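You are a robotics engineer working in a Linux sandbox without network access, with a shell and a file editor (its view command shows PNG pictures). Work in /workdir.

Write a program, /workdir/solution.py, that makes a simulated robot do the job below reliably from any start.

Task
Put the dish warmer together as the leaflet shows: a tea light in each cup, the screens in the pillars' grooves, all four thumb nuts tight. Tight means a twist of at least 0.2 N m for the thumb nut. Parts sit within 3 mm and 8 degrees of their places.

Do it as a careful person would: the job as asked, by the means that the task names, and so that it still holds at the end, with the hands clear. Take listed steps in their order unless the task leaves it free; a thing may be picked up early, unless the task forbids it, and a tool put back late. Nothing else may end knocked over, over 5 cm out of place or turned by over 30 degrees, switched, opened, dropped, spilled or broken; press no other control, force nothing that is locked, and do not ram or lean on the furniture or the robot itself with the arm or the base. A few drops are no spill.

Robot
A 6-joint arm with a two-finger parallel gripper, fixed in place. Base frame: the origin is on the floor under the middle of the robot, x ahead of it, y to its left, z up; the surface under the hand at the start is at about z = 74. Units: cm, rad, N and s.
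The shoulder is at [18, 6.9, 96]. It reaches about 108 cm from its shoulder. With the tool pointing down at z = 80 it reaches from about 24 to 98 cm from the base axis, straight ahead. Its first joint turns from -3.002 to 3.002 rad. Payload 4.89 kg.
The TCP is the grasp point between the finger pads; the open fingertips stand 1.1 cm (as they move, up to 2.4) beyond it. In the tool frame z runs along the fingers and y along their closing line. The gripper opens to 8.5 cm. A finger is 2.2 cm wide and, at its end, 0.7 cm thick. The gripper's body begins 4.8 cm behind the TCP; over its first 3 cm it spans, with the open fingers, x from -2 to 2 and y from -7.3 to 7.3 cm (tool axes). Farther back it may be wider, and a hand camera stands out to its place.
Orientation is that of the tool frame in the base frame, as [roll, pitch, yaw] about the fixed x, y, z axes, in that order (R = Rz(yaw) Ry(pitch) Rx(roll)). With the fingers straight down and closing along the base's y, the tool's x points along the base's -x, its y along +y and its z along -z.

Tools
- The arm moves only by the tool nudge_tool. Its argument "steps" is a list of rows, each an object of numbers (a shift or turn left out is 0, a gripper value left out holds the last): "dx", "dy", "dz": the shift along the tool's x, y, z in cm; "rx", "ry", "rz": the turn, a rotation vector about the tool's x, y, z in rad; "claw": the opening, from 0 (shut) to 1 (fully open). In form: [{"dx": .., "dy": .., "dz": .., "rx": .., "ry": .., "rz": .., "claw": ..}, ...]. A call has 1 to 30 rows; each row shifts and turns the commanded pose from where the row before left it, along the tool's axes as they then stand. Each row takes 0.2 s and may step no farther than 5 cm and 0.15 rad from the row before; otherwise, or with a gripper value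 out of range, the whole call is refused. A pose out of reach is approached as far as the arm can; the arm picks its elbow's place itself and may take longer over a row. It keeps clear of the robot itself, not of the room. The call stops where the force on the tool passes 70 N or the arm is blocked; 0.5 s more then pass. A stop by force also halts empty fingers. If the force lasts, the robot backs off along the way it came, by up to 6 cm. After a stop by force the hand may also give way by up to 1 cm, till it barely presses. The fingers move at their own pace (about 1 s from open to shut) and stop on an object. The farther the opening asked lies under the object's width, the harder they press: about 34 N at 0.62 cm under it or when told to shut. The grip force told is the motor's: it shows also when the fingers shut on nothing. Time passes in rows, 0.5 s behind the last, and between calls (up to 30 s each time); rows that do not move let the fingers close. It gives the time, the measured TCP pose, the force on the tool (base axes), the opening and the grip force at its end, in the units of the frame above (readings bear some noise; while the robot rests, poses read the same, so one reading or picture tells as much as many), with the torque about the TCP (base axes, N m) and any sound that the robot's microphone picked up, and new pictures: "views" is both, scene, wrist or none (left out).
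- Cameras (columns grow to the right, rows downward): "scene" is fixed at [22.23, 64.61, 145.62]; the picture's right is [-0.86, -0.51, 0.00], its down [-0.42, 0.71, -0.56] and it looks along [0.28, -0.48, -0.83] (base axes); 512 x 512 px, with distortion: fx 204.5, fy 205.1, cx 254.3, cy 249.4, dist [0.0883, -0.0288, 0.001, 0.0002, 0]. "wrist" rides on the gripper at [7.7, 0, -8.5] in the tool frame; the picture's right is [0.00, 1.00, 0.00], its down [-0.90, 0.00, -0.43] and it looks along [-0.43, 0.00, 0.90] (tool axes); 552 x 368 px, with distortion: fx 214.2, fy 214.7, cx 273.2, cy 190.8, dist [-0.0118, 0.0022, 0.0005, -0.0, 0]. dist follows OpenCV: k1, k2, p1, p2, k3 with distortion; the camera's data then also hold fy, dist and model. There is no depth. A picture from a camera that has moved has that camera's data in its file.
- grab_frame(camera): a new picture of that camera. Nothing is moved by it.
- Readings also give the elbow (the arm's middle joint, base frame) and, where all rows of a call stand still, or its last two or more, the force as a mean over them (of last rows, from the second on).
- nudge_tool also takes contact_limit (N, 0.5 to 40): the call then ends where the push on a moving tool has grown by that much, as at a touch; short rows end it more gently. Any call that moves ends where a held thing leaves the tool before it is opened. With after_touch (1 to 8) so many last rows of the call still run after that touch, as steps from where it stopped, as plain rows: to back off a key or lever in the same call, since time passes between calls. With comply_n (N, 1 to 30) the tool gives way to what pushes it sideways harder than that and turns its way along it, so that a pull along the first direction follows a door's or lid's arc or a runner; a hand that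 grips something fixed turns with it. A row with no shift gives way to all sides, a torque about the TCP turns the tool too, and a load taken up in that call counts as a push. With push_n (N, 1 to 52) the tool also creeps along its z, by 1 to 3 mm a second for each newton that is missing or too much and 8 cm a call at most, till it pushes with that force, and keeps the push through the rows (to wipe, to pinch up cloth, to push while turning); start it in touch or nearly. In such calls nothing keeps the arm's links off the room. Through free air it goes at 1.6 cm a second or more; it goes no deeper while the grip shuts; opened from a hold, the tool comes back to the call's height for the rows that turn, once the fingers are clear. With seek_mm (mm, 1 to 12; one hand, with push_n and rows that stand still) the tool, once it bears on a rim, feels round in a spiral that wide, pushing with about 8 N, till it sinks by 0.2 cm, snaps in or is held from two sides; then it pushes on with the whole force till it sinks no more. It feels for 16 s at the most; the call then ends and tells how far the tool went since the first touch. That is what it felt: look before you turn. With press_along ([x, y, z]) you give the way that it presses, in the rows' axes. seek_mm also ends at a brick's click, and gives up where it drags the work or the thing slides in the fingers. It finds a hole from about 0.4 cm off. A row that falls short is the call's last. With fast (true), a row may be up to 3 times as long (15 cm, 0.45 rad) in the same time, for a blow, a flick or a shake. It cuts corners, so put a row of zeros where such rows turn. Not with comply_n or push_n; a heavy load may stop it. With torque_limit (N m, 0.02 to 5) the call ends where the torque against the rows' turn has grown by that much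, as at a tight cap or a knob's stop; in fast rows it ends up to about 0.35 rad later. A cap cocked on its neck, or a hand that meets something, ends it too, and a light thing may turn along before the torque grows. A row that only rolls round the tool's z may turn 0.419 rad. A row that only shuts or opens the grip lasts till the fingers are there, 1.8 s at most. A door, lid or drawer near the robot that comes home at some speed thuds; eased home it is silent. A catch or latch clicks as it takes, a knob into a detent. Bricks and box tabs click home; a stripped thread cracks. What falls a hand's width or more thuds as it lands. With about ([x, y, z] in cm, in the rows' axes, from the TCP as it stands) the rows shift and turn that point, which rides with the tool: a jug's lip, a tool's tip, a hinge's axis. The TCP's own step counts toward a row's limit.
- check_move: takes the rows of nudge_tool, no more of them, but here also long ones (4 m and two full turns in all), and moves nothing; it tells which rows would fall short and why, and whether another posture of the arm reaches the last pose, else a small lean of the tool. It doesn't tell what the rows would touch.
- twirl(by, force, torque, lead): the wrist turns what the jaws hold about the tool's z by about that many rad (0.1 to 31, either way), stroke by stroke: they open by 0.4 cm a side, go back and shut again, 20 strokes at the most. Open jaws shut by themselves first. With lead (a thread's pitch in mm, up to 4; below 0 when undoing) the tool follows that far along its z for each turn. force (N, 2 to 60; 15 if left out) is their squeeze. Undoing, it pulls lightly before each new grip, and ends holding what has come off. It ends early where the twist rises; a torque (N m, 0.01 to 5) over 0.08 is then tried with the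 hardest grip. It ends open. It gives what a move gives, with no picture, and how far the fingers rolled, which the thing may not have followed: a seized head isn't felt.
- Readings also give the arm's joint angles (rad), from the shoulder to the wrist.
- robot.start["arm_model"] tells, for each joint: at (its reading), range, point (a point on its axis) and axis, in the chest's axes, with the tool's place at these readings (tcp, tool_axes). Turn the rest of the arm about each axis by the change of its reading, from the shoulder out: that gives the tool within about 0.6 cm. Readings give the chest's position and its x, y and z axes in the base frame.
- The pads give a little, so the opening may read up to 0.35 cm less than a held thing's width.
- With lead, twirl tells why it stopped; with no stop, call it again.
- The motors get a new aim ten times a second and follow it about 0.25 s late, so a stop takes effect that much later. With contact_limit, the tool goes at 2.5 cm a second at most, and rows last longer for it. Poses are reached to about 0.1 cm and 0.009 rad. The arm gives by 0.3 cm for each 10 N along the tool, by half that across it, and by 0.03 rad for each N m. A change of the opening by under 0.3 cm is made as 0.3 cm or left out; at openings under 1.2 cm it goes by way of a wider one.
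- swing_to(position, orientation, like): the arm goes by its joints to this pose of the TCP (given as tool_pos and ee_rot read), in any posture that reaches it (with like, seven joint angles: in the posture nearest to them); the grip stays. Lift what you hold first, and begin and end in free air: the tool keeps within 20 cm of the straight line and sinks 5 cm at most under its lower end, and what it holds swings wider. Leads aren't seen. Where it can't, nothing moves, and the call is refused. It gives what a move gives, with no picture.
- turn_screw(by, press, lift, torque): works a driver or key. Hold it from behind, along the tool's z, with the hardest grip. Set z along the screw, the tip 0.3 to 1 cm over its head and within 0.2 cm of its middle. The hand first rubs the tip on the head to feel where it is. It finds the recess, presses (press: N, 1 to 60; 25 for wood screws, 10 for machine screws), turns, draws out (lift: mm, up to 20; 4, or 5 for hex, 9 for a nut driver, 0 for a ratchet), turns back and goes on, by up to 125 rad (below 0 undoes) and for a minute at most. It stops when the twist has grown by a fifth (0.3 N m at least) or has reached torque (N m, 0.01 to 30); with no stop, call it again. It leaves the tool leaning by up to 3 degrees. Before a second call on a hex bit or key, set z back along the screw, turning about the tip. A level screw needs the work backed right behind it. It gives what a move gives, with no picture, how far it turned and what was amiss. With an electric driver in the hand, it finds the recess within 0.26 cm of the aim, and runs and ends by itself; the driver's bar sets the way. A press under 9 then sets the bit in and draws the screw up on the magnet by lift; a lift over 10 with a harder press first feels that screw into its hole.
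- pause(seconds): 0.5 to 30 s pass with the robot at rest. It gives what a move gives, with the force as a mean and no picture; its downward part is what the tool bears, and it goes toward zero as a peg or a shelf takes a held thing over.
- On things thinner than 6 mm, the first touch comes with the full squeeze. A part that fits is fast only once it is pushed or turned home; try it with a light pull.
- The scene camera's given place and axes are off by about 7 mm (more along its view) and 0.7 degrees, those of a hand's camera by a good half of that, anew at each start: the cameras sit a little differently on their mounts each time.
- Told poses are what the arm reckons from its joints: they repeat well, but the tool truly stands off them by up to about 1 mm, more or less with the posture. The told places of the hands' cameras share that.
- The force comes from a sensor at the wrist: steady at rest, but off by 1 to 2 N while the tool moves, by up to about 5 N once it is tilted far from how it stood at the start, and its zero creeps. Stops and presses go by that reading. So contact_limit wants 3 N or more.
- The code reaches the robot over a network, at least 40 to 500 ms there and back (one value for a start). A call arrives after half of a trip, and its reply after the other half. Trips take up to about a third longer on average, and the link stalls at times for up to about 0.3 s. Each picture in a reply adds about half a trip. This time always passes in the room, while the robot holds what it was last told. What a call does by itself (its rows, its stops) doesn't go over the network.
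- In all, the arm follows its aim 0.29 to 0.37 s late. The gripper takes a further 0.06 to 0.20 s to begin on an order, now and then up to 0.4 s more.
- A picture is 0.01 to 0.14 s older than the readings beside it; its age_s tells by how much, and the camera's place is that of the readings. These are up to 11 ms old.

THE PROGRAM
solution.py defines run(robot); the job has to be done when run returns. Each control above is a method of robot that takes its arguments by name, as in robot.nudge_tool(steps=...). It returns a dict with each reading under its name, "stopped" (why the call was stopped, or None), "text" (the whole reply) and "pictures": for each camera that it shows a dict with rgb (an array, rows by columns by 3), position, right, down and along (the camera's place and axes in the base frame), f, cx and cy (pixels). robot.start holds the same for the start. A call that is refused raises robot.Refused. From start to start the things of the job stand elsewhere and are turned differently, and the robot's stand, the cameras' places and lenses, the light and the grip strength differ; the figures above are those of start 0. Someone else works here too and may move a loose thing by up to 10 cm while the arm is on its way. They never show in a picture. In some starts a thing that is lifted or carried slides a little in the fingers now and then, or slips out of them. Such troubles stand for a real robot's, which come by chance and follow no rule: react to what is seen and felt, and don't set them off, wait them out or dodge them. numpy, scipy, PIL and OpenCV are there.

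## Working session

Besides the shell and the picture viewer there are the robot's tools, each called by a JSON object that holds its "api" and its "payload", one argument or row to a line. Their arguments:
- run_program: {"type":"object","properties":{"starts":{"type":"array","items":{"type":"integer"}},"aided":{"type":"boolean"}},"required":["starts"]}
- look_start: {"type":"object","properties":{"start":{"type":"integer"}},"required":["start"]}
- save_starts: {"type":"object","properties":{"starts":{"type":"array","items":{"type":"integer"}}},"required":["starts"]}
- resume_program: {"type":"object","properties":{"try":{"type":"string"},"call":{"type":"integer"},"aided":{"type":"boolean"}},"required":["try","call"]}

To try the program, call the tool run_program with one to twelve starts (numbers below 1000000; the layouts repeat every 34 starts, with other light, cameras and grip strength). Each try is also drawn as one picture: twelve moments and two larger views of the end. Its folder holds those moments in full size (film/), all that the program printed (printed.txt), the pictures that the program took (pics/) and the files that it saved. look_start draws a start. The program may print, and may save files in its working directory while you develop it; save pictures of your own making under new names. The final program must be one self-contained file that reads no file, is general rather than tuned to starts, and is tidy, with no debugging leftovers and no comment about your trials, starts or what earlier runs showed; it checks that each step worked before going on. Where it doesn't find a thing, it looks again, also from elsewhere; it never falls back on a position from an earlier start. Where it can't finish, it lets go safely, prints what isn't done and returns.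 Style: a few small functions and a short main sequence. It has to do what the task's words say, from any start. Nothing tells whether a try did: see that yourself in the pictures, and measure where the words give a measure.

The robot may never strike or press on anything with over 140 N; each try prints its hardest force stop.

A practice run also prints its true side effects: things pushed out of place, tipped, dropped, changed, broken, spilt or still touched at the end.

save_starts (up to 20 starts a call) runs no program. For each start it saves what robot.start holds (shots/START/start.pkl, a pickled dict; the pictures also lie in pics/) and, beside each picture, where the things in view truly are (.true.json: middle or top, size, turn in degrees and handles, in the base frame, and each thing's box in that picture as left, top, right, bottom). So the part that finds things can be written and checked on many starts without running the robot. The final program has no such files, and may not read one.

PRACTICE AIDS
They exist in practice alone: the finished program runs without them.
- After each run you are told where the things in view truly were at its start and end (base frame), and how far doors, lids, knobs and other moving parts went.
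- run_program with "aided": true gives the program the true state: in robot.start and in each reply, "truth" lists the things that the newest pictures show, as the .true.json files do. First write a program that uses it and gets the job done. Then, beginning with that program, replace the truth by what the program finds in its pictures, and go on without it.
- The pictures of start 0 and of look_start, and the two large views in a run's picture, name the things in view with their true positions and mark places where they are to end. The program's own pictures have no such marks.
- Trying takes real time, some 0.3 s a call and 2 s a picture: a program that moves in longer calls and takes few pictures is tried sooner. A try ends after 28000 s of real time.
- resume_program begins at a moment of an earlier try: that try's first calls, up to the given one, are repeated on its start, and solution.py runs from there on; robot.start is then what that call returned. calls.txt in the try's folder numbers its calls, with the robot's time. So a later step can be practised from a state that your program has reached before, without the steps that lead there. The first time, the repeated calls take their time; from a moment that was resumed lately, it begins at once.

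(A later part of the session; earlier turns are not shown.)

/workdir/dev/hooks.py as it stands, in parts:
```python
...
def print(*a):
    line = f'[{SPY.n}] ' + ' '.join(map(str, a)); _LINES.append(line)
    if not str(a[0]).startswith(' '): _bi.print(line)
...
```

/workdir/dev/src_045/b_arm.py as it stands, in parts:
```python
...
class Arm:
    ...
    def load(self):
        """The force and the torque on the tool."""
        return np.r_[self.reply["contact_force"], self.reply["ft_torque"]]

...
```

```bash
cd /workdir && cat dev/src/b_arm.py dev/src/c_parts.py
```

```text
# ---------------------------------------------------------------- the arm

SHOULDER = np.array([6.0, 0.0, 96.0])
SIDE_OFFSET, WRIST_LINK, HAND_LENGTH, STRETCH = 13.4, 10.04, 24.18, 81.7
FULL_OPENING = 8.5


def azimuth(place):
    return math.atan2(place[1] - SHOULDER[1], place[0] - SHOULDER[0])


def posture(tool):
    """First and last joint angle, the reach left over, and the middles of the wrist's housings."""
    wrist = tool[:3, 3] - HAND_LENGTH * tool[:3, 2]
    first = azimuth(wrist) - math.asin(min(1, SIDE_OFFSET / math.dist(wrist[:2], SHOULDER[:2])))
    side = heading(first + math.pi / 2)
    link = np.cross(tool[:3, 2], side)
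    link /= np.linalg.norm(link)
    knuckle = wrist - WRIST_LINK * link
    forearm = knuckle - SIDE_OFFSET * side
    last = math.atan2(-link @ tool[:3, 1], -link @ tool[:3, 0])
    return first, -last, STRETCH - math.dist(forearm, SHOULDER), np.array([wrist, knuckle, forearm])


def reachable(*tools, spare=0.6):
    return all(abs(last) < 2.95 and spare < left < 58 and housings[:, 2].min() > TABLE + 8
               for _, last, left, housings in map(posture, tools))


def straight_way(start, goal, step=4.5):
    """Poses from start to goal, turning the way that the last joint's range allows."""
    (yaw, lean), (end_yaw, end_lean) = yaw_and_lean(start), yaw_and_lean(goal)
    (first, last), (end_first, end_last) = posture(start)[:2], posture(goal)[:2]
    swing = end_first - first - end_last + last
    swing += wrap(end_yaw - yaw - swing)
    shift = goal[:3, 3] - start[:3, 3]
    count = math.ceil(max(np.linalg.norm(shift) / step, 0.5,
                          math.hypot(swing, 1.3 * np.linalg.norm(end_lean - lean)) / 0.135))
    return [hand_pose(start[:3, 3] + s * shift, yaw + s * swing, lean + s * (end_lean - lean))
            for s in np.linspace(0, 1, count + 1)]


def tip_depth(opening):
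    """How far the fingertips stand beyond the TCP."""
    return float(np.interp(opening, (2.7, 3.8, 4.8, 6.5, 7.5, 8.5), (2.42, 2.3, 2.14, 1.8, 1.5, 1.11)))


def hand_boxes(opening):
    """Boxes round the fingers, their links, the body and the camera, in the tool frame."""
    half, tip = opening / 2, tip_depth(opening)
    finger = [((-1.1, half, tip - 3.9), (1.1, half + 0.9, tip)),
              ((-1.4, half + 0.3, tip - 4.5), (1.4, half + 1.5, tip - 0.9)),
              ((-1.9, half, -5.5), (1.9, min(half + 4.0, 7.3), tip - 3.6))]
    mirrored = [((lo[0], -hi[1], lo[2]), (hi[0], -lo[1], hi[2])) for lo, hi in finger]
    body = [((-2, -7.3, -9), (2, 7.3, -4.8)), ((-6, -4, -22), (4, 4, -7)), ((4, -2.3, -12), (10.3, 2.3, -7.2))]
    return np.array(finger + mirrored + body)


def lowest(tool, boxes):
    """The height of the lowest corner of boxes in the tool frame."""
    return tool[2, 3] + (boxes * tool[2, :3]).min(1).sum(1).min()


def clearance(tool, boxes, cloud):
    """How far the hand's boxes and the wrist stay from a cloud of points and from the arm's inner
    limits; below 0 out of reach."""
    if not reachable(tool):
        return -1.0
    left, housings = posture(tool)[2:]
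    local = carry(inverse(tool), cloud)
    local = local[(abs(local) < abs(boxes).max((0, 1)) + 3).all(1), None]
    outside = np.maximum(np.maximum(boxes[:, 0] - local, local - boxes[:, 1]), 0)
    wrist = np.linalg.norm(cloud[cloud[:, 2] > TABLE + 3, None] - housings, axis=2)
    return min(np.linalg.norm(outside, axis=2).min(initial=3), wrist.min(initial=10) - 7, (58 - left) / 3)


class Arm:
    """Moves the tool to absolute poses. The robot takes steps from its last aim and does not tell
    that aim, so it is estimated from the readings."""

    def __init__(self, robot):
        self.robot = robot
        self.read(robot.start)
        self.lose_aim()

    def read(self, reply):
        self.reply = reply
        self.tool = pose(reply["tool_pos"], Rotation.from_euler("xyz", reply["ee_rot"]).as_rotvec())
        self.opening = reply["gripper_width"]
        return reply

    @property
    def load(self):
        """The force and the torque on the tool."""
        return np.r_[self.reply["contact_force"], self.reply["ft_torque"]]

    def lose_aim(self):
        self.aim, self.doubt = self.tool.copy(), np.diag([0.06] * 3 + [0.004] * 3) ** 2

    def track_aim(self, goal):
        """One Kalman step: a wrong idea of the aim's turn shows as a miss that grows with the way."""
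        spread = np.eye(6)
        spread[:3, 3:] = np.cross(goal[:3, 3] - self.aim[:3, 3], np.eye(3))
        doubt = spread @ self.doubt @ spread.T + np.diag([0.003] * 3 + [0.0001] * 3) ** 2
        miss = np.r_[self.tool[:3, 3] - goal[:3, 3], turn_of(self.tool @ inverse(goal))]
        if np.linalg.norm(miss[:3]) > 0.7 or np.linalg.norm(miss[3:]) > 0.03:
            return self.lose_aim()
        gain = doubt @ np.linalg.inv(doubt + np.diag([0.04] * 3 + [0.003] * 3) ** 2)
        fix = gain @ miss
        self.aim, self.doubt = pose(turn=fix[3:]) @ goal, doubt - gain @ doubt
        self.aim[:3, 3] = goal[:3, 3] + fix[:3]

    def move(self, goal, opening=None, step=4.5, look=False, touch=None, push=None):
        """Goes straight to goal. With touch (N) it stops at a contact, and tells whether it did.
        With push (N) it keeps pressing along the fingers on the way."""
        way = straight_way(self.aim, goal, step)
        way += [way[-1]] * (2 if look else 0)
        for i in range(0, len(way) - 1, 30):
            leg = way[i:i + 31]
            rows = [dict(zip(("dx", "dy", "dz", "rx", "ry", "rz"), map(float, [*d[:3, 3], *turn_of(d)])))
                    for d in (inverse(a) @ b for a, b in zip(leg, leg[1:]))]
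            if opening is not None:
                rows[0]["claw"] = float(np.clip(opening / FULL_OPENING, 0, 1))
            options = {"contact_limit": touch} if touch else {"push_n": push} if push else {}
            if look and i + 31 >= len(way):
                options["views"] = "wrist"
            if self.read(self.robot.nudge_tool(steps=rows, **options))["stopped"]:
                return self.stopped(goal, touch)
        if touch:
            self.aim = goal.copy()
        elif push:
            self.lose_aim()
        else:
            self.track_aim(goal)
        return False

    def stopped(self, goal, touch):
        why = self.reply["stopped"]
        if not touch or "as much as was asked" not in why:
            self.lose_aim()
            raise Trouble(why)
        line = goal[:3, 3] - self.aim[:3, 3]
        line /= np.linalg.norm(line)
        self.aim = shifted(self.aim, line * (line @ (self.tool[:3, 3] - self.aim[:3, 3])))
        self.doubt[:3, :3] += np.outer(line, line) * 0.1 ** 2
        return True

    def dial(self, goal, tolerance):
        """Goes to goal until its turn is met; the arm ignores small turns, so it swings away first."""
        for _ in range(8):
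            self.move(goal)
            if np.linalg.norm(turn_of(self.tool @ inverse(goal)) * (0.5, 0.5, 1)) < tolerance:
                return
            self.move(goal @ pose(turn=(0, 0, 0.04)))
        self.move(goal)

    def fingers(self, opening, look=False):
        row = {"claw": float(np.clip(opening / FULL_OPENING, 0, 1))}
        self.read(self.robot.nudge_tool(steps=[row, {"dz": 0.0}], **({"views": "wrist"} if look else {})))

# ---------------------------------------------------------------- the parts

PLATE_TOP, RING_HEIGHT, ROD_TOP, CUP_FLOOR, PILLAR_HEIGHT, RAIL = 1.2, 0.5, 9.1, 0.5, 6.2, 0.5
THREAD_PITCH, RACK_TOP = 1.25, 2.1
SLOTS = [upright(0, y, 0.6) for y in (-2.5, 2.5)]
RINGS = (-6.8, 0.0, 6.8)
RODS = [(11.5 * sx, 5.5 * sy) for sx, sy in SIGNS]
BARS = (-6.8, -2.27, 2.27, 6.8)
ALL_ROUND, LENGTHWISE, CROSSWISE = np.arange(24) * math.pi / 12, (0, math.pi), (math.pi / 2, -math.pi / 2)


def circle(radius, x=0.0, y=0.0):
    angles = np.linspace(0, 2 * math.pi, int(12 + 10 * radius), endpoint=False)
    return (x, y) + radius / math.cos(angles[1] / 2) * np.c_[np.cos(angles), np.sin(angles)]


def oblong(half_x, half_y, x=0.0, y=0.0):
    return (x, y) + np.array([(-1, -1), (1, -1), (1, 1), (-1, 1)]) * (half_x, half_y)


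def spread(start, end, count):
    return np.linspace(start, end, 2 * max(1, round(count)) + 1)[1::2]


def prism(outline, low, high, spacing=0.4, posts=3, creases=True):
    """Samples of a prism's edges, posts of them on each upright one. A row holds the point, the
    tangent, the normals of the two faces, and whether the edge shows when both faces do."""
    ends = np.roll(outline, -1, axis=0)
    ways = np.array([heading(math.atan2(y, x)) for x, y in ends - outline])
    outs, rows = np.cross(ways, UP), []
    for start, end, way, out, before in zip(outline, ends, ways, outs, np.roll(outs, 1, axis=0)):
        for point in spread(start, end, max(math.dist(start, end) / spacing, 3 * (len(outline) == 4))):
            rows += [[*point, high, *way, *UP, *out, creases], [*point, low, *way, *-UP, *out, creases]]
        rows += [[*start, z, *UP, *before, *out, creases and before @ out < 0.5] for z in spread(low, high, posts)]
    return np.array(rows, float)


def rim(outline, z, facing=1):
    """Samples of a hole's edge in a face that looks up (1) or down (-1)."""
    rows = prism(outline, z, z)
    rows = rows[rows[:, 8] == facing]
    rows[:, 9:12] = rows[:, 6:9]
    return rows


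def plate_edges():
    """The plate's bevelled top edge, trusted only from well inside, where it hides its own shadow."""
    rows = prism(oblong(13.5, 7.5), 0, PLATE_TOP - 0.13, creases=False)
    rows[:, 11] = 0.24
    return rows[rows[:, 8] == 1]


def screen_edges():
    """A screen's edges. From steeply above only its bright top counts, and the ends of that fourfold."""
    rows = prism(oblong(10.4, 0.15), 0, 4.6, 0.5, 14, False)
    rows[:, [8, 11]] -= 0.5 * (rows[:, [8, 11]] == 0)
    return np.vstack([rows, *[rows[(rows[:, 8] == 1) & (abs(rows[:, 9]) > 0.5)]] * 3])


def block(outline, low, high):
    return [(*outline.min(0), low), (*outline.max(0), high)]


def round_blocks(radius, low, high):
    return [block(oblong(radius * math.cos(a), radius * math.sin(a)), low, high) for a in (0.4, 0.8, 1.2)]


class Kind:
    """One sort of part.

    edges and blocks are its shape, and period is the turn about z that leaves it the same. It is
    taken as found where the share sure of its edges shows. A pinch is (x, y, the height of the
    fingertips, the hand's yaw, width, and maybe a roll of all that about x). It is put in place by
    its pinches, and may be shifted by its handles too.
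    """

    def __init__(self, name, edges, blocks, count=0, colour=None, period=0.0, sure=0.6, pinches=(), handles=()):
        self.name, self.count, self.colour, self.period, self.sure = name, count, colour, period, sure
        self.edges, self.blocks, self.pinches, self.handles = np.vstack(edges), np.array(blocks, float), pinches, handles
        tops = [(x, y, hi[2]) for lo, hi in self.blocks for x in spread(lo[0], hi[0], 1) for y in spread(lo[1], hi[1], 1)]
        self.points = np.unique(np.vstack([self.edges[:, :3], *self.blocks, tops]), axis=0)
        self.middle = (self.points.min(0) + self.points.max(0)) / 2
        self.size = np.ptp(self.points, axis=0)
        self.large = bool(self.size.max() > 10)


def disc(name, tiers, holes, tips, **more):
    """A round part made of tiers (radius, low, high), the widest first."""
    return Kind(name, [prism(circle(radius), *heights) for radius, *heights in tiers] + holes,
                [box for tier in tiers for box in round_blocks(*tier)],
                pinches=[(0, 0, tips, yaw, 2 * tiers[0][0]) for yaw in ALL_ROUND], **more)


PILLAR_OUTLINE = np.array([(-1, -1), (1.7, -1), (1.7, -0.23), (1, -0.23), (1, 0.23), (1.7, 0.23), (1.7, 1), (-1, 1)])
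GRATE_PRISMS = ([(oblong(13.5, 1.4, y=y), 0, RAIL) for y in (-5.5, 5.5)]
                + [(oblong(0.44, 6.5, x=x), RAIL, 2.3) for x in BARS])
LEAFLET_PRISMS = [(oblong(14 - z / 2.4, 21.5, x=14 + z / 2.4), z, z + 1.5) for z in np.arange(0, 26, 1.5)]

BASE = Kind("base", [plate_edges()] + [prism(circle(0.35, *rod), PLATE_TOP, ROD_TOP, 1, 10, False) for rod in RODS],
            [block(oblong(13.3, 7.3), 0, 1.0)], 1, "dark", math.pi, 0.62,
            handles=[(0, 0, PLATE_TOP + 0.7, yaw, 4.72) for yaw in LENGTHWISE])
CUP = disc("cup", [(2.36, 0, 1.5)], [rim(circle(2.0), 1.5)], count=3, colour="teal", sure=0.6, tips=0.65)
TEA = disc("tea light", [(1.9, 0, 1.8)], [], count=3, colour="pale", sure=0.8, tips=0.7,
           handles=[(0, 0, 1.25, yaw, 3.8) for yaw in ALL_ROUND[::2]])
NUT = disc("thumb nut", [(1.32, 0.33, 1.5), (0.75, 0, 0.33)], [rim(circle(0.42), 1.5), rim(circle(0.42), 0, -1)],
           count=4, colour="brass", sure=0.75, tips=0.4)
PILLAR = Kind("pillar", [prism(PILLAR_OUTLINE, 0, PILLAR_HEIGHT, 0.3, 9),
                         rim(circle(0.44), PILLAR_HEIGHT), rim(circle(0.44), 0, -1)],
              [block(oblong(1, 1), 0, PILLAR_HEIGHT)]
              + [block(oblong(0.35, 0.385, 1.35, y), 0, PILLAR_HEIGHT) for y in (-0.615, 0.615)],
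              4, "pale", 2 * math.pi, 0.65,
              [(0, 0, 3.3, yaw, 2.0) for yaw in LENGTHWISE] + [(0.35, 0, 3.3, yaw, 2.7) for yaw in CROSSWISE])
SCREEN = Kind("screen", [screen_edges()], [block(oblong(10.4, 0.15), 0, 4.6)],
              2, "copper", math.pi, 0.75, [(-2 * math.cos(yaw), 0, 3.2, yaw, 0.3) for yaw in LENGTHWISE],
              [(x, 0, 3.4, yaw, 0.3) for x in (0, -4, 4, -6, 6) for yaw in LENGTHWISE])
SHEET = Kind("screen", [prism(oblong(10.4, 0.15), 0, 4.6, 0.5, 9, False)], SCREEN.blocks, 0, "rust", math.pi)
GRATE = Kind("grate", [prism(*part, 0.6, 1, False) for part in GRATE_PRISMS] + [rim(circle(0.47, *rod), RAIL) for rod in RODS],
             [block(*part) for part in GRATE_PRISMS], 1, "red", math.pi, 0.68,
             [(0, 0, 1.0, yaw, 5.5) for yaw in CROSSWISE],
             [(x, y, 1.0, yaw, 1.0) for x in BARS[::3] for y in (0, -2.5, 2.5, -5.4, 5.4) for yaw in CROSSWISE]
             + [(*rod, 0.12, yaw, 2.8) for rod in RODS for yaw in LENGTHWISE])
RACK = Kind("rack", [prism(oblong(7, y), 0, 0.6) for y in (1, 2, 3, 4)] + [prism(oblong(1, 4, x), 0, RACK_TOP) for x in (-6, 6)],
            [block(oblong(7, 4), 0, 0.6)])
LEAFLET = Kind("leaflet", [prism(*part, 1.5, 1) for part in LEAFLET_PRISMS], [block(*part) for part in LEAFLET_PRISMS[2::4]])
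KINDS = (BASE, GRATE, SCREEN, CUP, NUT, PILLAR, TEA)


class Rest:
    """One way in which a part can lie on the table: its pose there, the heights at which it shows
    its colour, the turns at which to look for it, and the finer turns to try round each of those."""

    def __init__(self, kind, turn=(0, 0, 0), levels=(1.0,), lift=0.0):
        points = carry(pose(turn=turn), kind.points)
        length, width, height = np.ptp(points, axis=0)
        self.pose, self.levels = pose((lift - points[:, 2].min()) * UP, turn), lift + height * np.array(levels)
        period = kind.period if abs(self.pose[2, 2]) > 0.99 else 2 * math.pi
        self.yaws, self.turns = [0.0], np.arange(0, period + 0.01, math.pi / 18)
        if max(length / width, width / length) > 1.5:
            self.yaws = np.arange(0, math.pi, 0.08 if kind.large else 0.2)
        if kind.large:
            self.turns = np.linspace(-0.09, 0.09, 7)


FLIPPED, ON_EDGE, ON_BACK, ON_SIDE = (math.pi, 0, 0), (0, math.pi / 2, 0), (0, -math.pi / 2, 0), (math.pi / 2, 0, 0)
UPRIGHT_FACE = (0.3, 0.6, 0.9)
RESTS = {BASE: [Rest(BASE, levels=(0.1,))],
         GRATE: [Rest(GRATE, levels=(0.3,))],
         SCREEN: [Rest(SCREEN, levels=UPRIGHT_FACE, lift=0.6), Rest(SCREEN, ON_SIDE, lift=0.5)],
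         CUP: [Rest(CUP, levels=(0.7,)), Rest(CUP, FLIPPED), Rest(CUP, ON_EDGE, UPRIGHT_FACE)],
         TEA: [Rest(TEA), Rest(TEA, ON_EDGE, (0.8,))],
         NUT: [Rest(NUT), Rest(NUT, FLIPPED), Rest(NUT, ON_EDGE, UPRIGHT_FACE)],
         PILLAR: [Rest(PILLAR, turn) for turn in ((0, 0, 0), ON_EDGE, ON_BACK, ON_SIDE)]}


class Thing:
    """One part and where it is believed to be. Its riders sit on it, each at its seat, and move with it."""

    def __init__(self, kind, at):
        self.kind, self.seat, self.held, self.riders = kind, None, False, []
        self.pose = self.home = at

    @property
    def pose(self):
        return self._pose

    @pose.setter
    def pose(self, at):
        self._pose = at
        for rider in self.riders:
            rider.pose = at @ rider.seat

    @property
    def middle(self):
        return carry(self.pose, self.kind.middle)

    @property
    def points(self):
        return carry(self.pose, self.kind.points)

    @property
    def floor(self):
        return self.points[:, 2].min()

    @property
    def up(self):
        """The way up, in the part's own axes."""
        return self.pose[2, :3]

    @property
    def fallen(self):
        return bool(self.up[2] < 0.9)

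    @property
    def sure(self):
        """The share of its edges that must show; fewer do on a part that has fallen over."""
        return 0.5 if self.fallen else self.kind.sure

    def turned_over(self):
        return Thing(self.kind, self.pose @ pose(self.kind.size[2] * UP, FLIPPED))

    def gap(self, points):
        """How far the points lie outside the thing's bounds, seen from above."""
        level = np.array(points, float)
        level[..., 2] = self.middle[2]
        outside = abs(carry(inverse(self.pose), level) - self.kind.middle) - self.kind.size / 2
        return np.linalg.norm(np.maximum(outside, 0), axis=-1)
```

```bash
cd /workdir && ls dev && cat dev/rs.sh dev/build.sh dev/lv.py && cat dev/mkres.py | head -60; ls runs/046_start81/pics | tail -40 | tr '\n' ' '; head -c 600 runs/046_start81/calls.txt
```

```text
build.sh
c1.py
chaos.py
chaos_screen.py
cl.py
dv.py
ed.py
exp1.py
exp2.py
exp3.py
exp4.py
exp5.py
exp6.py
exp7.py
exp8.py
exp_screen.py
hooks.py
k1.py
k10.py
k11.py
k12.py
k13.py
k14.py
k15.py
k16.py
k17.py
k18.py
k19.py
k2.py
k20.py
k21.py
k22.py
k23.py
k24.py
k25.py
k26.py
k27.py
k28.py
k29.py
k3.py
k30.py
k31.py
k32.py
k33.py
k34.py
k35.py
k4.py
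k5.py
k6.py
k7.py
k8.py
k9.py
layouts.py
lib0.py
logm.py
lv.py
m0.npy
m1.npy
m1.py
m2.py
m3.py
m4.py
m5.py
m6.py
m7.py
m8.py
mkres.py
mont.py
mount_start0.npy
mount_start1.npy
mount_start13.npy
mount_start14.npy
mount_start2.npy
mount_start24.npy
mount_start5.npy
mount_start8.npy
off.py
out
q.py
res_screen.py
room.py
rs.sh
sheet.py
slides.py
src
src_021
src_025
src_026
src_027
src_028
src_032
src_041
src_042
src_045
st.py
t1.py
t2.py
t3.py
t_drag.py
t_drag2.py
t_end.py
t_slide.py
t_tries.py
truth.py
vis0.py
#!/bin/sh
# rs.sh run call seed drops
cd /workdir; (echo "def get_bearings(bench):
    restore(bench, BLOB); look_again(bench)"; cat dev/chaos_screen.py; echo "SEED, DROPS = $3, $4") > dev/res_screen.py; python3 dev/mkres.py $1 $2 dev/res_screen.py; python3 -c "import solution"
#!/bin/sh
cd /workdir; cat dev/src/*.py dev/hooks.py > solution.py; python -c "import solution"; rm -rf __pycache__
# lv.py run cols scale [crop] n... : pictures with the believed things drawn in
exec(open('/workdir/dev/dv.py').read())
KN={k.name:k for k in (*KINDS,RACK,LEAFLET)}
def things_of(w,T=None):
    out=[]
    for n,p,seat,held in w['things']:
        t=Thing(KN[n],T@w['grip'] if held and T is not None else p); t.seat=seat; t.held=held; out.append(t)
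    return out
if __name__=='__main__':
    run,cols,sc=sys.argv[1],int(sys.argv[2]),float(sys.argv[3]); L=loadlog(run); P=[e for e in L if 'png' in e]; ims=[]; box=(0,0,552,368)
    final=pickle.load(open(sorted(glob.glob(f'/workdir/runs/{run}*'))[0]+'/state.pkl','rb'))
    for a in sys.argv[4:]:
        if ',' in a: box=tuple(map(int,a.split(','))); continue
        lo,hi=map(int,(a.split('-')*2)[:2])
        for i,e in enumerate(P):
            if lo<=e['n']<=hi:
                w=P[i+1]['world'] if i+1<len(P) else final; v=viewof(e,w['mount']); T=[t for t in things_of(w,v.tool) if t.kind in KINDS]
                im=cv2.resize(v.picture['rgb'][box[1]:box[3],box[0]:box[2],::-1],None,fx=sc,fy=sc,interpolation=cv2.INTER_CUBIC if sc>1 else cv2.INTER_AREA)
                for t in T:
                    for p in v.project(v.edges(t,[o for o in T if o is not t])[0]) if len(v.edges(t,[o for o in T if o is not t])[0]) else []: cv2.circle(im,tuple(((p-box[:2]+.5)*sc-.5).round().astype(int).tolist()),1 if sc>2 else 0,(0,255,0),-1)
                cv2.putText(im,f"{e['n']} {e['stack'][-3] if len(e['stack'])>2 else ''} {(e['stack'] or [''])[-1]}",(5,18),0,0.55,(0,0,255),2); ims.append(im)
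    tile(ims,cols)
# mkres.py run call [extra.py]: solution.py that goes on from the world as believed at the first picture after that call
import sys,pickle,glob,zlib,base64,numpy as np,os
d=sorted(glob.glob(f'/workdir/runs/{sys.argv[1]}*'))[0]; n=int(sys.argv[2])
L=pickle.load(open(d+'/log.pkl','rb')); S=pickle.load(open(d+'/state.pkl','rb'))
w=dict(next((e['world'] for e in L if e['n']>n and 'world' in e),S))
prev=[e['world'] for e in L if e['n']<=n and 'world' in e][-1]
if any(t[3] for t in prev['things']) and not any(t[3] for t in w['things']): w=dict(prev)
for k in ('seen','bare','white'): w[k]=np.minimum(S[k]*4,255).astype(np.uint8)
blob=base64.b64encode(zlib.compress(pickle.dumps(w))).decode()
os.system('/workdir/dev/build.sh')
extra=open(sys.argv[3]).read() if len(sys.argv)>3 else '''
def get_bearings(bench):
    restore(bench, BLOB)
'''
open('/workdir/solution.py','a').write(f'\nBLOB = {blob!r}\n'+extra)
345_wrist.json 345_wrist.png 350_wrist.json 350_wrist.png 351_wrist.json 351_wrist.png 352_wrist.json 352_wrist.png 354_wrist.json 354_wrist.png 358_wrist.json 358_wrist.png 359_wrist.json 359_wrist.png 360_wrist.json 360_wrist.png 362_wrist.json 362_wrist.png 367_wrist.json 367_wrist.png 368_wrist.json 368_wrist.png 369_wrist.json 369_wrist.png 371_wrist.json 371_wrist.png 375_wrist.json 375_wrist.png 376_wrist.json 376_wrist.png 377_wrist.json 377_wrist.png 379_wrist.json 379_wrist.png 383_wrist.json 383_wrist.png 384_wrist.json 384_wrist.png 386_wrist.json 386_wrist.png 1 4.4 s nudge_tool
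2 8.7 s nudge_tool
3 13.4 s nudge_tool
4 18.6 s nudge_tool
5 22.7 s nudge_tool
6 28.9 s nudge_tool
7 32.4 s nudge_tool
8 37.8 s nudge_tool
9 42.6 s nudge_tool
10 46.6 s nudge_tool
11 50.7 s nudge_tool
12 55.0 s nudge_tool
13 62.5 s nudge_tool
14 68.7 s nudge_tool
15 75.3 s nudge_tool
16 79.0 s nudge_tool
17 82.3 s nudge_tool
18 85.6 s nudge_tool
19 88.9 s nudge_tool
20 91.9 s nudge_tool
21 95.7 s nudge_tool
22 99.2 s nudge_tool
23 102.9 s nudge_tool
24 108.4 s nudge_tool
25 112.0 s nudge_tool
26 115.5 s nudge_tool
27 117.8 s nudge_tool
28 120.2 s nudge_tool
29 123.8 s nudge_
```

```bash
cd /workdir && cat dev/src/f_bench.py
```

```text
# ---------------------------------------------------------------- the table and what is on it

GROUND = np.dstack([*np.meshgrid(np.arange(150.0), np.arange(-125.0, 125)), np.full((250, 150), TABLE)])
CARRY_HEIGHT = 11.0


def at_ground(chart, points):
    return sample(chart.astype(np.float32), np.atleast_2d(points)[:, :2] - GROUND[0, 0, :2])


def slant(camera, points):
    ray = points - camera[:3, 3]
    return np.linalg.norm(ray[..., :2], axis=-1) / -ray[..., 2]


class Bench:
    """The arm, the things that it has seen, and charts of where it has seen bare table and paper.
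    Mirages are sightings of fallen parts that came to nothing."""

    def __init__(self, robot):
        self.robot, self.arm, self.mount, self.calibrated = robot, Arm(robot), np.eye(4), False
        self.things, self.held, self.grip = [], None, None
        self.strayed, self.mirages, self.troubles = set(), [], 0
        self.seen, self.bare, self.white = np.zeros((3, *GROUND.shape[:2]), np.float32)

    def of(self, kind):
        return [thing for thing in self.things if thing.kind is kind]

    @property
    def base(self):
        return self.of(BASE)[0]

    def seated(self, kind):
        return [thing for thing in self.base.riders if thing.kind is kind]

    def loose(self, kind):
        return [thing for thing in self.of(kind) if thing.seat is None]

    def missing(self, kind):
        return len(self.of(kind)) < kind.count

    def forget(self, thing):
        """Gives a part up as gone; from now on, parts of its kind may lie any way up."""
        self.things.remove(thing)
        self.strayed.add(thing.kind)
        self.mirages += [thing] * (thing.fallen and not thing.held)

    def release(self):
        """Notes that the hand has left its part where it is."""
        if self.held:
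            self.held.pose, self.held.held, self.held = self.arm.tool @ self.grip, False, None

    def others(self, *left_out):
        riders = [rider for thing in left_out if thing for rider in thing.riders]
        return [thing for thing in self.things if thing not in left_out and thing not in riders]

    def cloud(self, *left_out):
        points = [thing.points for thing in self.others(self.held, *left_out)]
        return np.vstack(points + [np.zeros((1, 3))])

    def boxes(self, opening):
        """The boxes of the hand and of what it holds."""
        if not self.held:
            return hand_boxes(opening)
        load = carry(self.grip, self.held.kind.points)
        return np.vstack([hand_boxes(opening), [(load.min(0), load.max(0))]])

    def table(self, with_robot=True):
        """For each cell, how far it lies inside the table as far as seen, or the room round the robot."""
        cells = np.argwhere(cv2.erode(np.uint8(self.bare > 0.7), np.ones((5, 5))))[:, ::-1]
        room = circle(25, *(SHOULDER - GROUND[0, 0])[:2]) if with_robot or not len(cells) else []
        hull = cv2.fillConvexPoly(np.zeros(self.bare.shape, np.uint8), cv2.convexHull(np.int32([*cells, *room])), 1)
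        return cv2.distanceTransform(hull, cv2.DIST_L2, 5)

    def view(self):
        pictures = self.arm.reply.get("pictures") or self.robot.grab_frame(camera="wrist")["pictures"]
        if self.held:
            self.held.pose = self.arm.tool @ self.grip
        return View(pictures["wrist"], self.arm.tool, self.arm.opening, self.mount)

    def routes(self, goal, boxes):
        """Ways to goal, the plainest first: straight, or up, across and down."""
        def aloft(tool, height, radius):
            inward = max(0, math.dist(tool[:2, 3], SHOULDER[:2]) - radius) * heading(azimuth(tool[:3, 3]))
            return shifted(tool, max(0, TABLE + height - lowest(tool, boxes)) * UP - inward)
        if apart(self.arm.aim, goal) < 10 and clearance(self.arm.aim, boxes, self.cloud()) > 0.5:
            yield [goal]
        for height, radius in itertools.product((CARRY_HEIGHT, 16, 22, 29), (120, 86, 80, 68)):
            first, last = (aloft(tool, height, radius) for tool in (self.arm.aim, goal))
            yield [first, last, goal]
            way = straight_way(first, last)
            middle = way[len(way) // 2]
            middle[:2, 3] = (SHOULDER + 50 * heading(azimuth(middle[:3, 3])))[:2]
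            yield [first, middle, last, goal]

    def travel(self, goal, opening=None):
        """Takes the hand to goal by a clear way, and returns the picture from there."""
        now, then = self.boxes(self.arm.opening), self.boxes(opening or self.arm.opening)
        cloud = self.cloud()
        wanted = 0.8 * min(2, clearance(self.arm.aim, now, cloud), clearance(goal, then, cloud))
        for route in self.routes(goal, np.vstack([now, then])):
            legs = [straight_way(a, b, 2)[1:] for a, b in zip([self.arm.aim] + route, route)]
            if all(clearance(tool, now if leg is legs[0] else then, cloud) >= max(wanted, 0)
                   for leg in legs for tool in leg):
                for i, tool in enumerate(route):
                    if tool is goal or not np.allclose(tool, self.arm.aim, atol=0.05) and not np.allclose(tool, goal):
                        self.arm.move(tool, opening if i or tool is goal else None, look=tool is goal)
                return self.view()
        raise Trouble("there is no clear way for the hand")


def chart(bench, view):
    pixels = view.project(GROUND)
    shown = sample(view.clear, pixels) * (slant(view.camera, GROUND) < 1.5)
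    bench.seen += shown
    bench.bare += shown * sample(view.masks["table"], pixels)
    bench.white += shown * sample(view.masks["pale"], pixels)


def follow(bench, view, target=None):
    """Corrects the places of the loose parts that the picture shows well, and forgets those that are gone."""
    for thing in bench.others(bench.held):
        kind, before, others = thing.kind, thing.pose, bench.others(thing)
        in_view = not thing.fallen and slant(view.camera, thing.middle) < 1.0
        if thing.seat is None and kind in KINDS[1:] and (thing is target or in_view) and not (thing.fallen and kind is SCREEN):
            if view.edges(thing, others)[2] > (0.2 if thing is target else 0.7):
                turns = np.linspace(-0.04, 0.04, 9 if kind is SCREEN else 3) if kind.period or abs(thing.up[2]) < 0.5 else (0,)
                if settle(thing, view, 1.0 + kind.large, turns, others)[0] < thing.sure - 0.25:
                    thing.pose = before
                    if thing is target or not kind.large:
                        bench.forget(thing)


def plausible(bench, view, thing, likeness, taken):
    """Tells whether a guess is worth a closer check. One of a fallen part has to meet more.
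    A screen that has left the rack may lie on anything."""
    if thing.fallen:
        taken = taken + bench.of(RACK)
        if likeness < (0.62 if thing.kind.colour == "pale" else 0.42) or at_ground(bench.table(False), thing.middle) < 0.5:
            return False
    if thing.kind is SCREEN and bench.of(RACK):
        taken = [other for other in taken if other.kind is SCREEN]
        if not thing.fallen or view.hidden(thing.middle[None], taken)[0]:
            return False
    return slant(view.camera, thing.middle) < 1.2 and all(other.gap(thing.middle) > 0.8 for other in taken)


def sightings(bench, view, kind, centre, span, others):
    """Parts of this kind that the picture shows on the table round centre where none of the others is, the surest first."""
    strayed, found = kind in bench.strayed and [other.kind for other in others].count(kind) < kind.count, []
    for rest in RESTS[kind][:None if strayed else 1]:
        taken = [other for other in others if other.kind in KINDS]
        for guess, likeness in guesses(view, kind, rest, (*centre[:2], TABLE), span):
            thing = Thing(kind, guess)
            if plausible(bench, view, thing, likeness, taken):
                taken += [thing] * kind.large
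                score, shown = settle(thing, view, 1.5 if kind.large else 1.0, rest.turns, others)
                lenient = strayed and not thing.fallen
                if ((score > thing.sure - 0.1 * lenient or kind.large and likeness > 0.68) and shown > 0.65
                        and (kind is SCREEN and thing.fallen
                             or on_table(thing, view, others) > (0.1 if kind is SCREEN else 0.3 if lenient else 0.5))):
                    found.append(thing)
    return sorted(found, key=lambda thing: -evidence(thing, view, others))


def spots_on_base(bench, view, kind, centre, span):
    """Parts of this kind on the base round centre, by their colour alone, for they may lean; the likeliest first."""
    alike, eye = [other for other in bench.things if other.kind.colour == kind.colour], view.camera[:3, 3]
    options = [(likeness + 0.1 * (rest is RESTS[kind][0]), Thing(kind, guess), rest) for rest in RESTS[kind]
               for guess, likeness in guesses(view, kind, rest, centre, span)]
    for likeness, thing, rest in sorted(options, key=lambda option: -option[0]):
        behind = eye + (thing.middle - eye) * (eye[2] - TABLE) / (eye[2] - thing.middle[2])
        if (likeness > 0.55 and slant(view.camera, thing.middle) < 1.0 and bench.base.gap(thing.middle) < 0.8
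                and not view.hidden(behind[None], alike)[0]):
            settle(thing, view, 0.4, rest.turns, bench.things)
            yield thing


def identify(bench, view, target):
    """Sees from close by how a part lies that may have fallen."""
    others = bench.others(target)
    for thing in sightings(bench, view, target.kind, target.middle, 3, others)[:1]:
        if target.gap(thing.middle) < 3:
            agrees = thing.pose[:3, 2] @ target.pose[:3, 2] > -0.5
            target.pose = (thing if agrees else thing.turned_over()).pose
    if wrong_way_up(target, view, others):
        target.pose = target.turned_over().pose


def notice(bench, view, target=None):
    """Brings what is known of the table up to date with a picture."""
    if target and target.kind in bench.strayed and not target.kind.large:
        identify(bench, view, target)
    follow(bench, view, target)
    for kind in KINDS:
        if bench.missing(kind) or not kind.large:
            for thing in sightings(bench, view, kind, view.tool[:3, 3], 40 if bench.missing(kind) else 10, bench.things):
                if all(other.gap(thing.middle) > 0.5 for other in bench.of(kind) + bench.mirages * thing.fallen):
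                    bench.things.append(thing)
    screens = bench.loose(SCREEN)
    if len(screens) == 2 and apart(screens[0].pose, screens[1].pose) < 6 and not (bench.calibrated and SCREEN in bench.strayed):
        rack = upright(*(screens[0].middle + screens[1].middle)[:2] / 2, TABLE, yaw_of(screens[0].pose))
        bench.things = bench.others(*bench.of(RACK)) + [Thing(RACK, rack)]


def viewpoints(bench):
    """Poses high over the table, clear of its walls."""
    inside = bench.table()
    for radius, angle, lean in itertools.product((38, 50, 62, 74, 84), np.arange(-1.6, 1.7, 0.16), (-0.25, 0, 0.25)):
        tool = hand_pose((SHOULDER + radius * heading(angle)) * (1, 1, 0) + 104 * UP, angle, lean * heading(angle))
        if reachable(tool) and at_ground(inside, [tool[:3, 3], *posture(tool)[3]]).min() > 13:
            yield tool


def survey(bench, looks=25):
    """Looks down on the table, round the known parts first and ever more steeply.
    After each look it yields whether it has covered their surroundings."""
    view, cells = bench.view(), GROUND[::3, ::3]
    clear, on_hand = cv2.erode(view.clear, np.ones((25, 25))), inverse(view.tool) @ view.camera

    def slants(tool):
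        steep = slant(tool @ on_hand, cells)
        return np.where((sample(clear, view.project(cells, tool @ on_hand)) > 0.5) & (steep < 1.0), steep, 3.0)

    best = slants(view.tool)
    for _ in range(looks):
        chart(bench, view)
        notice(bench, view)
        gaps = [thing.gap(cells) for thing in bench.things if thing.kind in KINDS]
        wanted = np.exp(-(np.min(gaps, axis=0) / 22) ** 2) + 0.02 if gaps else 1
        wanted *= ((bench.table() > 0) | (bench.seen < 0.5))[::3, ::3]
        gains = [(np.sum(wanted * np.maximum(best - slants(tool), 0)), tool) for tool in viewpoints(bench)]
        if not gains:
            raise Trouble("the camera shows no table")
        gain, tool = max(gains, key=lambda option: option[0] / (150 + apart(option[1], view.tool)))
        yield np.sum(wanted * (best - slants(tool) > 1.5)) < 15
        view = bench.travel(tool, FULL_OPENING)
        best = np.minimum(best, slants(tool))


def find_leaflet(bench):
    """Finds the leaflet's stand by its lower margin, which has table before it and at both ends."""
    paper = (bench.white - bench.bare) / np.maximum(bench.seen, 1)
    offsets = np.dstack([*np.meshgrid(*[np.arange(-28.0, 29)] * 2), np.zeros((57, 57))])
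    options = []
    for yaw in azimuth(bench.base.middle) + np.arange(-1.3, 1.3, 0.03):
        x, y = offsets @ heading(yaw), abs(offsets @ heading(yaw + math.pi / 2))
        margin, front, ends = (part / part.sum() for part in (
            (abs(x - 2) < 2) & (y < 21), (abs(x + 2) < 2) & (y < 21), (abs(x - 1.5) < 1.5) & (abs(y - 24) < 3)))
        score = cv2.filter2D(paper, -1, margin - front - 0.5 * ends) * (bench.base.gap(GROUND) < 30)
        options.append((score.max(), upright(*GROUND.reshape(-1, 3)[score.argmax()], yaw)))
    score, place = max(options, key=lambda option: option[0])
    if score > 1:
        bench.things.append(Thing(LEAFLET, place))


def over(bench, place, yaw, height, lean=0.0, aside=0.0):
    """Yields the pose, if there is one, from which the camera faces a place on the table."""
    place = (*place[:2], TABLE + height) + (3 - 22 * lean) * heading(yaw) + aside * heading(yaw + math.pi / 2)
    tools = [hand_pose(place - back * heading(azimuth(place)), yaw, lean * heading(yaw)) for back in range(0, 25, 3)]
    boxes, cloud = bench.boxes(bench.arm.opening), bench.cloud()
    yield from itertools.islice((tool for tool in tools if clearance(tool, boxes, cloud) > 2), 1)


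def look_below(bench):
    """Looks from higher up at the table under the hand."""
    for tool in over(bench, bench.arm.aim[:3, 3], yaw_and_lean(bench.arm.aim)[0], 20):
        notice(bench, bench.travel(tool, FULL_OPENING))


def look_down_on(bench, thing):
    """Finds a part on the base anew from straight above, where its place does not depend on its height."""
    yaw = azimuth(thing.middle) + 1.5 * (bench.troubles % 3 - 1)
    for tool in over(bench, thing.middle + 4.7 * heading(yaw), yaw, thing.floor - TABLE + 15):
        view = bench.travel(tool, FULL_OPENING)
        spots = spots_on_base(bench, view, thing.kind, (*thing.middle[:2], thing.floor), 2)
        return next((spot for spot in spots if apart(spot.pose, thing.pose) < 4), None)


def calibrate(bench):
    """Finds how the camera truly sits on the hand, from views of the base from all sides."""
    base, ahead = bench.base, azimuth(bench.base.middle)
    spots = ((0, 29), (0, 22, 0, 9), (0, 22, 0, -9), (-1.3, 18), (-2.6, 22), (-2.6, 14), (0, 16, 0.3), (0, 14), (1.3, 18), (2.6, 22))
    views = [bench.travel(tool, FULL_OPENING) for turn, *rest in spots for tool in over(bench, base.middle, ahead + turn, *rest)]
    others = bench.others(base)
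    for view in views[:1]:
        sweep(base, view, level_shifts(base, view, 2.5), (0, -0.04, 0.04), others)
    for reaches in ((10, 8, 6, 4, 3), (3, 2, 1.5, 1.5)):
        fit(base, views, base.pose, (1, 1, 0, 0, 0, 0.05), others, (0.5, 0.5, 0.5, 0.01, 0.01, 0.01), reaches)
    if len(views) < 5 or np.mean([support(base, view, others)[0] for view in views]) < 0.55:
        raise Trouble("the views of the base do not agree")
    bench.mount, bench.calibrated, bench.strayed = inverse(views[0].told) @ views[0].camera, True, set()
    for view in views[:3]:
        notice(bench, view)


def get_bearings(bench):
    bench.things = []
    for covered in survey(bench):
        if covered and not any(map(bench.missing, KINDS)):
            break
    if not bench.of(BASE):
        raise Trouble("the base was not found")
    find_leaflet(bench)
    calibrate(bench)
```

```bash
cd /workdir && cat dev/dv.py dev/hooks.py dev/mont.py; cat runs/046_start81/pics/376_wrist.json; for n in 367 368 369 371 375 376 377 379; do python3 -c "
import json,numpy as np
j=json.load(open('runs/046_start81/pics/${n}_wrist.json')); print($n, np.round(j['position'],1), np.round(j['along'],2), np.round(j['right'],2))"; done
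```

```text
import sys,pickle,glob,time,math
import numpy as np,cv2
np.set_printoptions(precision=3,suppress=True,linewidth=170)
for _f in sorted(glob.glob('/workdir/dev/src/[a-z]_*.py')): exec(compile(open(_f).read(),_f,'exec'))
NAMES={'candle cup':CUP,'tea light':TEA,'grooved pillar':PILLAR,'wind screen':SCREEN,'top grate':GRATE,'thumb nut':NUT,'warmer base':BASE}
def loadlog(run):
    return pickle.load(open(sorted(glob.glob(f'/workdir/runs/{run}*'))[0]+'/log.pkl','rb'))
def toolof(s): return pose(s['tool_pos'],Rotation.from_euler('xyz',s['ee_rot']).as_rotvec())
def viewof(e,mount=np.eye(4)):
    p=dict(e['pic'],rgb=cv2.imdecode(e['png'],1)); v=View(p,toolof(e['state']),e['state']['gripper_width'],mount); v.e=e; return v
def tthing(t):
    k=NAMES[t['name']]; p=upright(t['centre'][0],t['centre'][1],t['foot_top_z'][0],math.radians(t['yaw']))
    return Thing(k,p@pose((-0.35,0,0)) if k is PILLAR else p)
def draw(v,things,sc=3,pad=14,box=None,others=()):
    uv=[v.project(v.edges(t,others)[0]) for t in things]; uv=np.vstack(uv+[np.zeros((0,2))]); h,w=v.clear.shape
    if box is None:
        if len(uv)==0: box=(0,0,w,h)
        else: box=(*np.clip(uv.min(0)-pad,0,[w-2,h-2]).astype(int),*np.clip(uv.max(0)+pad,2,[w,h]).astype(int))
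    x0,y0,x1,y1=box
    im=cv2.resize(v.picture['rgb'][y0:y1,x0:x1,::-1],None,fx=sc,fy=sc,interpolation=cv2.INTER_CUBIC)
    for p in uv: cv2.circle(im,tuple(((p-[x0,y0]+.5)*sc-.5).round().astype(int).tolist()),1 if sc>2 else 0,(0,255,0),-1)
    return im
def tile(ims,cols,out='/workdir/dev/out/a.jpg'):
    rows=[]
    for r in range(0,len(ims),cols):
        h=max(i.shape[0] for i in ims[r:r+cols]); rows.append(np.hstack([cv2.copyMakeBorder(i,0,h-i.shape[0]+2,0,2,0) for i in ims[r:r+cols]]))
    w=max(r.shape[1] for r in rows)
    cv2.imwrite(out,np.vstack([cv2.copyMakeBorder(r,0,0,0,w-r.shape[1],0) for r in rows]),[1,92])


# ================================================================ development only
import pickle as _pk, time as _time, builtins as _bi, traceback as _tb
class Spy:
    def __init__(s, robot):
        s._r = robot; s.start = robot.start; s.Refused = robot.Refused; s.last = robot.start; s.n = 0; s.log = []; s.bench = None; s.truth = []
        s._keep(robot.start, 'start', {})
    def _keep(s, o, name, kw):
        if 'tool_pos' in o: s.last = o
        if o.get('truth'): s.truth = o['truth']
        e = {k: v for k, v in o.items() if k not in ('pictures', 'arm_model')}; e.update(n=s.n, call=name, kw=kw)
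        e['stack'] = [f.name for f in _tb.extract_stack()[:-2] if f.name in globals() and f.name not in ('run', '_run')]
        if o.get('pictures') and 'wrist' in o['pictures']:
            e['pic'] = {k: v for k, v in o['pictures']['wrist'].items() if k != 'rgb'}
            e['state'] = {k: s.last[k] for k in ('tool_pos', 'ee_rot', 'gripper_width', 'clock')}
            e['png'] = cv2.imencode('.png', o['pictures']['wrist']['rgb'])[1]
            if s.bench: e['world'] = world(s.bench)
        s.log.append(e)
    def __getattr__(s, name):
        f = getattr(s._r, name)
        def call(**kw):
            if s.n > 900: raise KeyboardInterrupt('call cap')
            o = f(**kw); s.n += 1; s._keep(o, name, kw); return o
        return call
def world(b):
    return dict(things=[(t.kind.name, t.pose.copy(), t.seat, t.held) for t in b.things], mount=b.mount, grip=b.grip, homes=[t.home for t in b.things], strayed=[k.name for k in b.strayed])
SPY = None
_LINES = []
def print(*a):
    line = f'[{SPY.n}] ' + ' '.join(map(str, a)); _LINES.append(line)
    if not str(a[0]).startswith(' '): _bi.print(line)
_init = Bench.__init__
def _spy_init(self, robot):
    _init(self, robot); SPY.bench = self
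Bench.__init__ = _spy_init
_lower = lower
def lower(bench, goal, height, touch=None):
    r = _lower(bench, goal, height, touch)
    if touch: print('    lower', bench.held.kind.name, round(height, 2), '->', round(height_over(bench, goal), 2), r, bench.arm.reply['contact_force'], bench.arm.reply['ft_torque'])
    return r
_check_held = check_held
def check_held(bench, view):
    g = bench.grip.copy()
    try: _check_held(bench, view)
    finally: print('    held', (bench.grip[:3, 3] - g[:3, 3]).round(2), turn_of(bench.grip @ inverse(g)).round(3), np.round(support(bench.held, view), 2), 'at', bench.grip[:3, 3].round(2))
_check_screen = check_screen
def check_screen(bench, view):
    g = bench.grip.copy()
    try: _check_screen(bench, view)
    finally: print('    screen', (bench.grip[:3, 3] - g[:3, 3]).round(2), turn_of(bench.grip @ inverse(g)).round(3), np.round(support(bench.held, view), 2), 'at', bench.grip[:3, 3].round(2))
_fetch = fetch
def fetch(bench, thing):
    print('fetch', thing.kind.name, thing.middle.round(1), 'up', thing.pose[2, :3].round(1)); _fetch(bench, thing)
_lift_off = lift_off
def lift_off(bench, thing):
    print('lift_off', thing.kind.name, thing.middle.round(1), 'up', thing.pose[2, :3].round(1)); _lift_off(bench, thing)
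_fit_base = fit_base
def fit_base(bench, views, *a):
    g = bench.base.pose.copy()
    try: _fit_base(bench, views, *a)
    finally: d = inverse(g) @ bench.base.pose; print('    base', d[:2, 3].round(2), round(yaw_of(d), 4), np.round(support(bench.base, views[0], bench.others(bench.base)), 2))
_sits = sits_right
def sits_right(bench, thing, seat, views):
    r = _sits(bench, thing, seat, views); off = inverse(bench.base.pose @ seat) @ thing.pose
    print('  seat', thing.kind.name, r, off[:3, 3].round(2), turn_of(off).round(3), round(max(support(thing, v, bench.others(thing))[0] for v in views), 2))
    return r
_free_hand = free_hand
def free_hand(bench, trouble):
    if not isinstance(trouble, Trouble): _bi.print('BUG', ''.join(_tb.format_exception(trouble))[-900:])
    thing = bench.held; at = bench.arm.tool[:3, 3].copy(); st = SPY.log[-1]['stack']
    try: _free_hand(bench, trouble)
    finally:
        if 'left the tool' in str(trouble) and thing:
            SPY.grab_frame(camera='scene')
            nm = {'cup': 'candle cup', 'pillar': 'grooved pillar', 'screen': 'wind screen', 'grate': 'top grate', 'base': 'warmer base'}.get(thing.kind.name, thing.kind.name)
            T = sorted([t for t in SPY.truth if t['name'] == nm], key=lambda t: math.dist(t['centre'][:2], at[:2]))[:2]
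            'test' in str(trouble) or print('DROP', nm, st[-1], 'tool', at.round(1), 'from', thing.home[:2, 3].round(1), 'on base', carry(inverse(bench.base.pose), at).round(1), [(t['centre'], t['tilt']) for t in T[:1]])
def restore(bench, blob):
    import zlib, base64
    w = _pk.loads(zlib.decompress(base64.b64decode(blob))); names = {k.name: k for k in (*KINDS, RACK, LEAFLET)}
    bench.mount, bench.grip, bench.calibrated = w['mount'], w['grip'], True
    bench.seen, bench.bare, bench.white = (w[k].astype(np.float32) / 4 for k in ('seen', 'bare', 'white'))
    for n, p, seat, held in w['things']:
        t = Thing(names[n], p); t.seat, t.held = seat, held; bench.things.append(t)
        if held: bench.held = t; t.pose = bench.arm.tool @ bench.grip
    for t, p in zip(bench.things, w.get('homes', [])): t.home = p
    bench.strayed = {names[n] for n in w.get('strayed', [])}
    bench.base.riders = [t for t in bench.things if t.seat is not None]
_run = run
def run(robot):
    global SPY
    SPY = Spy(robot); t = _time.process_time()
    try:
        _run(SPY)
    except KeyboardInterrupt: _bi.print('CALL CAP')
    finally:
        b = SPY.bench
        _pk.dump(SPY.log, open('log.pkl', 'wb')); _pk.dump(dict(world(b), seen=b.seen, bare=b.bare, white=b.white), open('state.pkl', 'wb'))
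        _bi.print('cpu', round(_time.process_time() - t), 'seated', len(b.base.riders) if b.of(BASE) else 0); open('lines.txt', 'w').write('\n'.join(_LINES) + '\n')
import sys,pickle,cv2,numpy as np
# mont.py out cols scale files...
out,cols,sc=sys.argv[1],int(sys.argv[2]),float(sys.argv[3])
ims=[]
for f in sys.argv[4:]:
    if f.endswith('.pkl'):
        o=pickle.load(open(f,'rb'))
        o=o[1] if isinstance(o,tuple) else o
        im=(list(o['pictures'].values())[0]['rgb'] if 'pictures' in o else o['rgb'])[:,:,::-1].copy()
    else: im=cv2.imread(f)
    im=cv2.resize(im,None,fx=sc,fy=sc,interpolation=cv2.INTER_CUBIC if sc>1 else cv2.INTER_AREA)
    cv2.putText(im,f.split('/')[-1][:-4],(5,18),0,0.6,(0,0,255),2); ims.append(im)
h=max(i.shape[0] for i in ims); w=max(i.shape[1] for i in ims)
ims=[cv2.copyMakeBorder(i,0,h-i.shape[0],0,w-i.shape[1],0) for i in ims]
while len(ims)%cols: ims.append(np.zeros_like(ims[0]))
cv2.imwrite(out,np.vstack([np.hstack(ims[r:r+cols]) for r in range(0,len(ims),cols)]),[1,93])
{"position": [85.24, 2.74, 102.52], "right": [0.0791, 0.9968, 0.0012], "down": [0.9002, -0.0718, 0.4294], "along": [0.4282, -0.0329, -0.9031], "f": 214.2, "cx": 273.2, "cy": 190.8, "fy": 214.7, "dist": [-0.0118, 0.0022, 0.0005, -0.0, 0], "model": "radial", "age_s": 0.03}367 [88.1  3.2 94.2] [ 0.43 -0.03 -0.9 ] [ 0.08  1.   -0.  ]
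368 [ 85.1   2.8 102.5] [ 0.43 -0.03 -0.9 ] [ 0.08  1.   -0.  ]
369 [ 74.6 -28.3 109.4] [ 0.4  -0.16 -0.9 ] [0.38 0.93 0.  ]
371 [88.2  3.1 92.1] [ 0.43 -0.03 -0.9 ] [0.08 1.   0.  ]
375 [88.2  3.1 94.1] [ 0.43 -0.03 -0.9 ] [0.08 1.   0.  ]
376 [ 85.2   2.7 102.5] [ 0.43 -0.03 -0.9 ] [0.08 1.   0.  ]
377 [ 74.7 -28.2 109.4] [ 0.4  -0.16 -0.9 ] [ 0.38  0.93 -0.  ]
379 [88.2  3.1 92. ] [ 0.43 -0.03 -0.9 ] [0.08 1.   0.  ]
```

```bash
cd /workdir && python3 dev/mont.py dev/out/a.jpg 2 1.3 runs/046_start81/pics/{371,375,376,379}_wrist.png; ls runs/046_start81/pics/*wrist.png | tail -50 | xargs -n1 basename | tr '\n' ' '
```

```text
276_wrist.png 279_wrist.png 281_wrist.png 287_wrist.png 295_wrist.png 296_wrist.png 297_wrist.png 299_wrist.png 300_wrist.png 301_wrist.png 303_wrist.png 307_wrist.png 308_wrist.png 309_wrist.png 311_wrist.png 316_wrist.png 317_wrist.png 318_wrist.png 320_wrist.png 324_wrist.png 325_wrist.png 326_wrist.png 328_wrist.png 333_wrist.png 334_wrist.png 335_wrist.png 337_wrist.png 341_wrist.png 342_wrist.png 343_wrist.png 345_wrist.png 350_wrist.png 351_wrist.png 352_wrist.png 354_wrist.png 358_wrist.png 359_wrist.png 360_wrist.png 362_wrist.png 367_wrist.png 368_wrist.png 369_wrist.png 371_wrist.png 375_wrist.png 376_wrist.png 377_wrist.png 379_wrist.png 383_wrist.png 384_wrist.png 386_wrist.png 
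```

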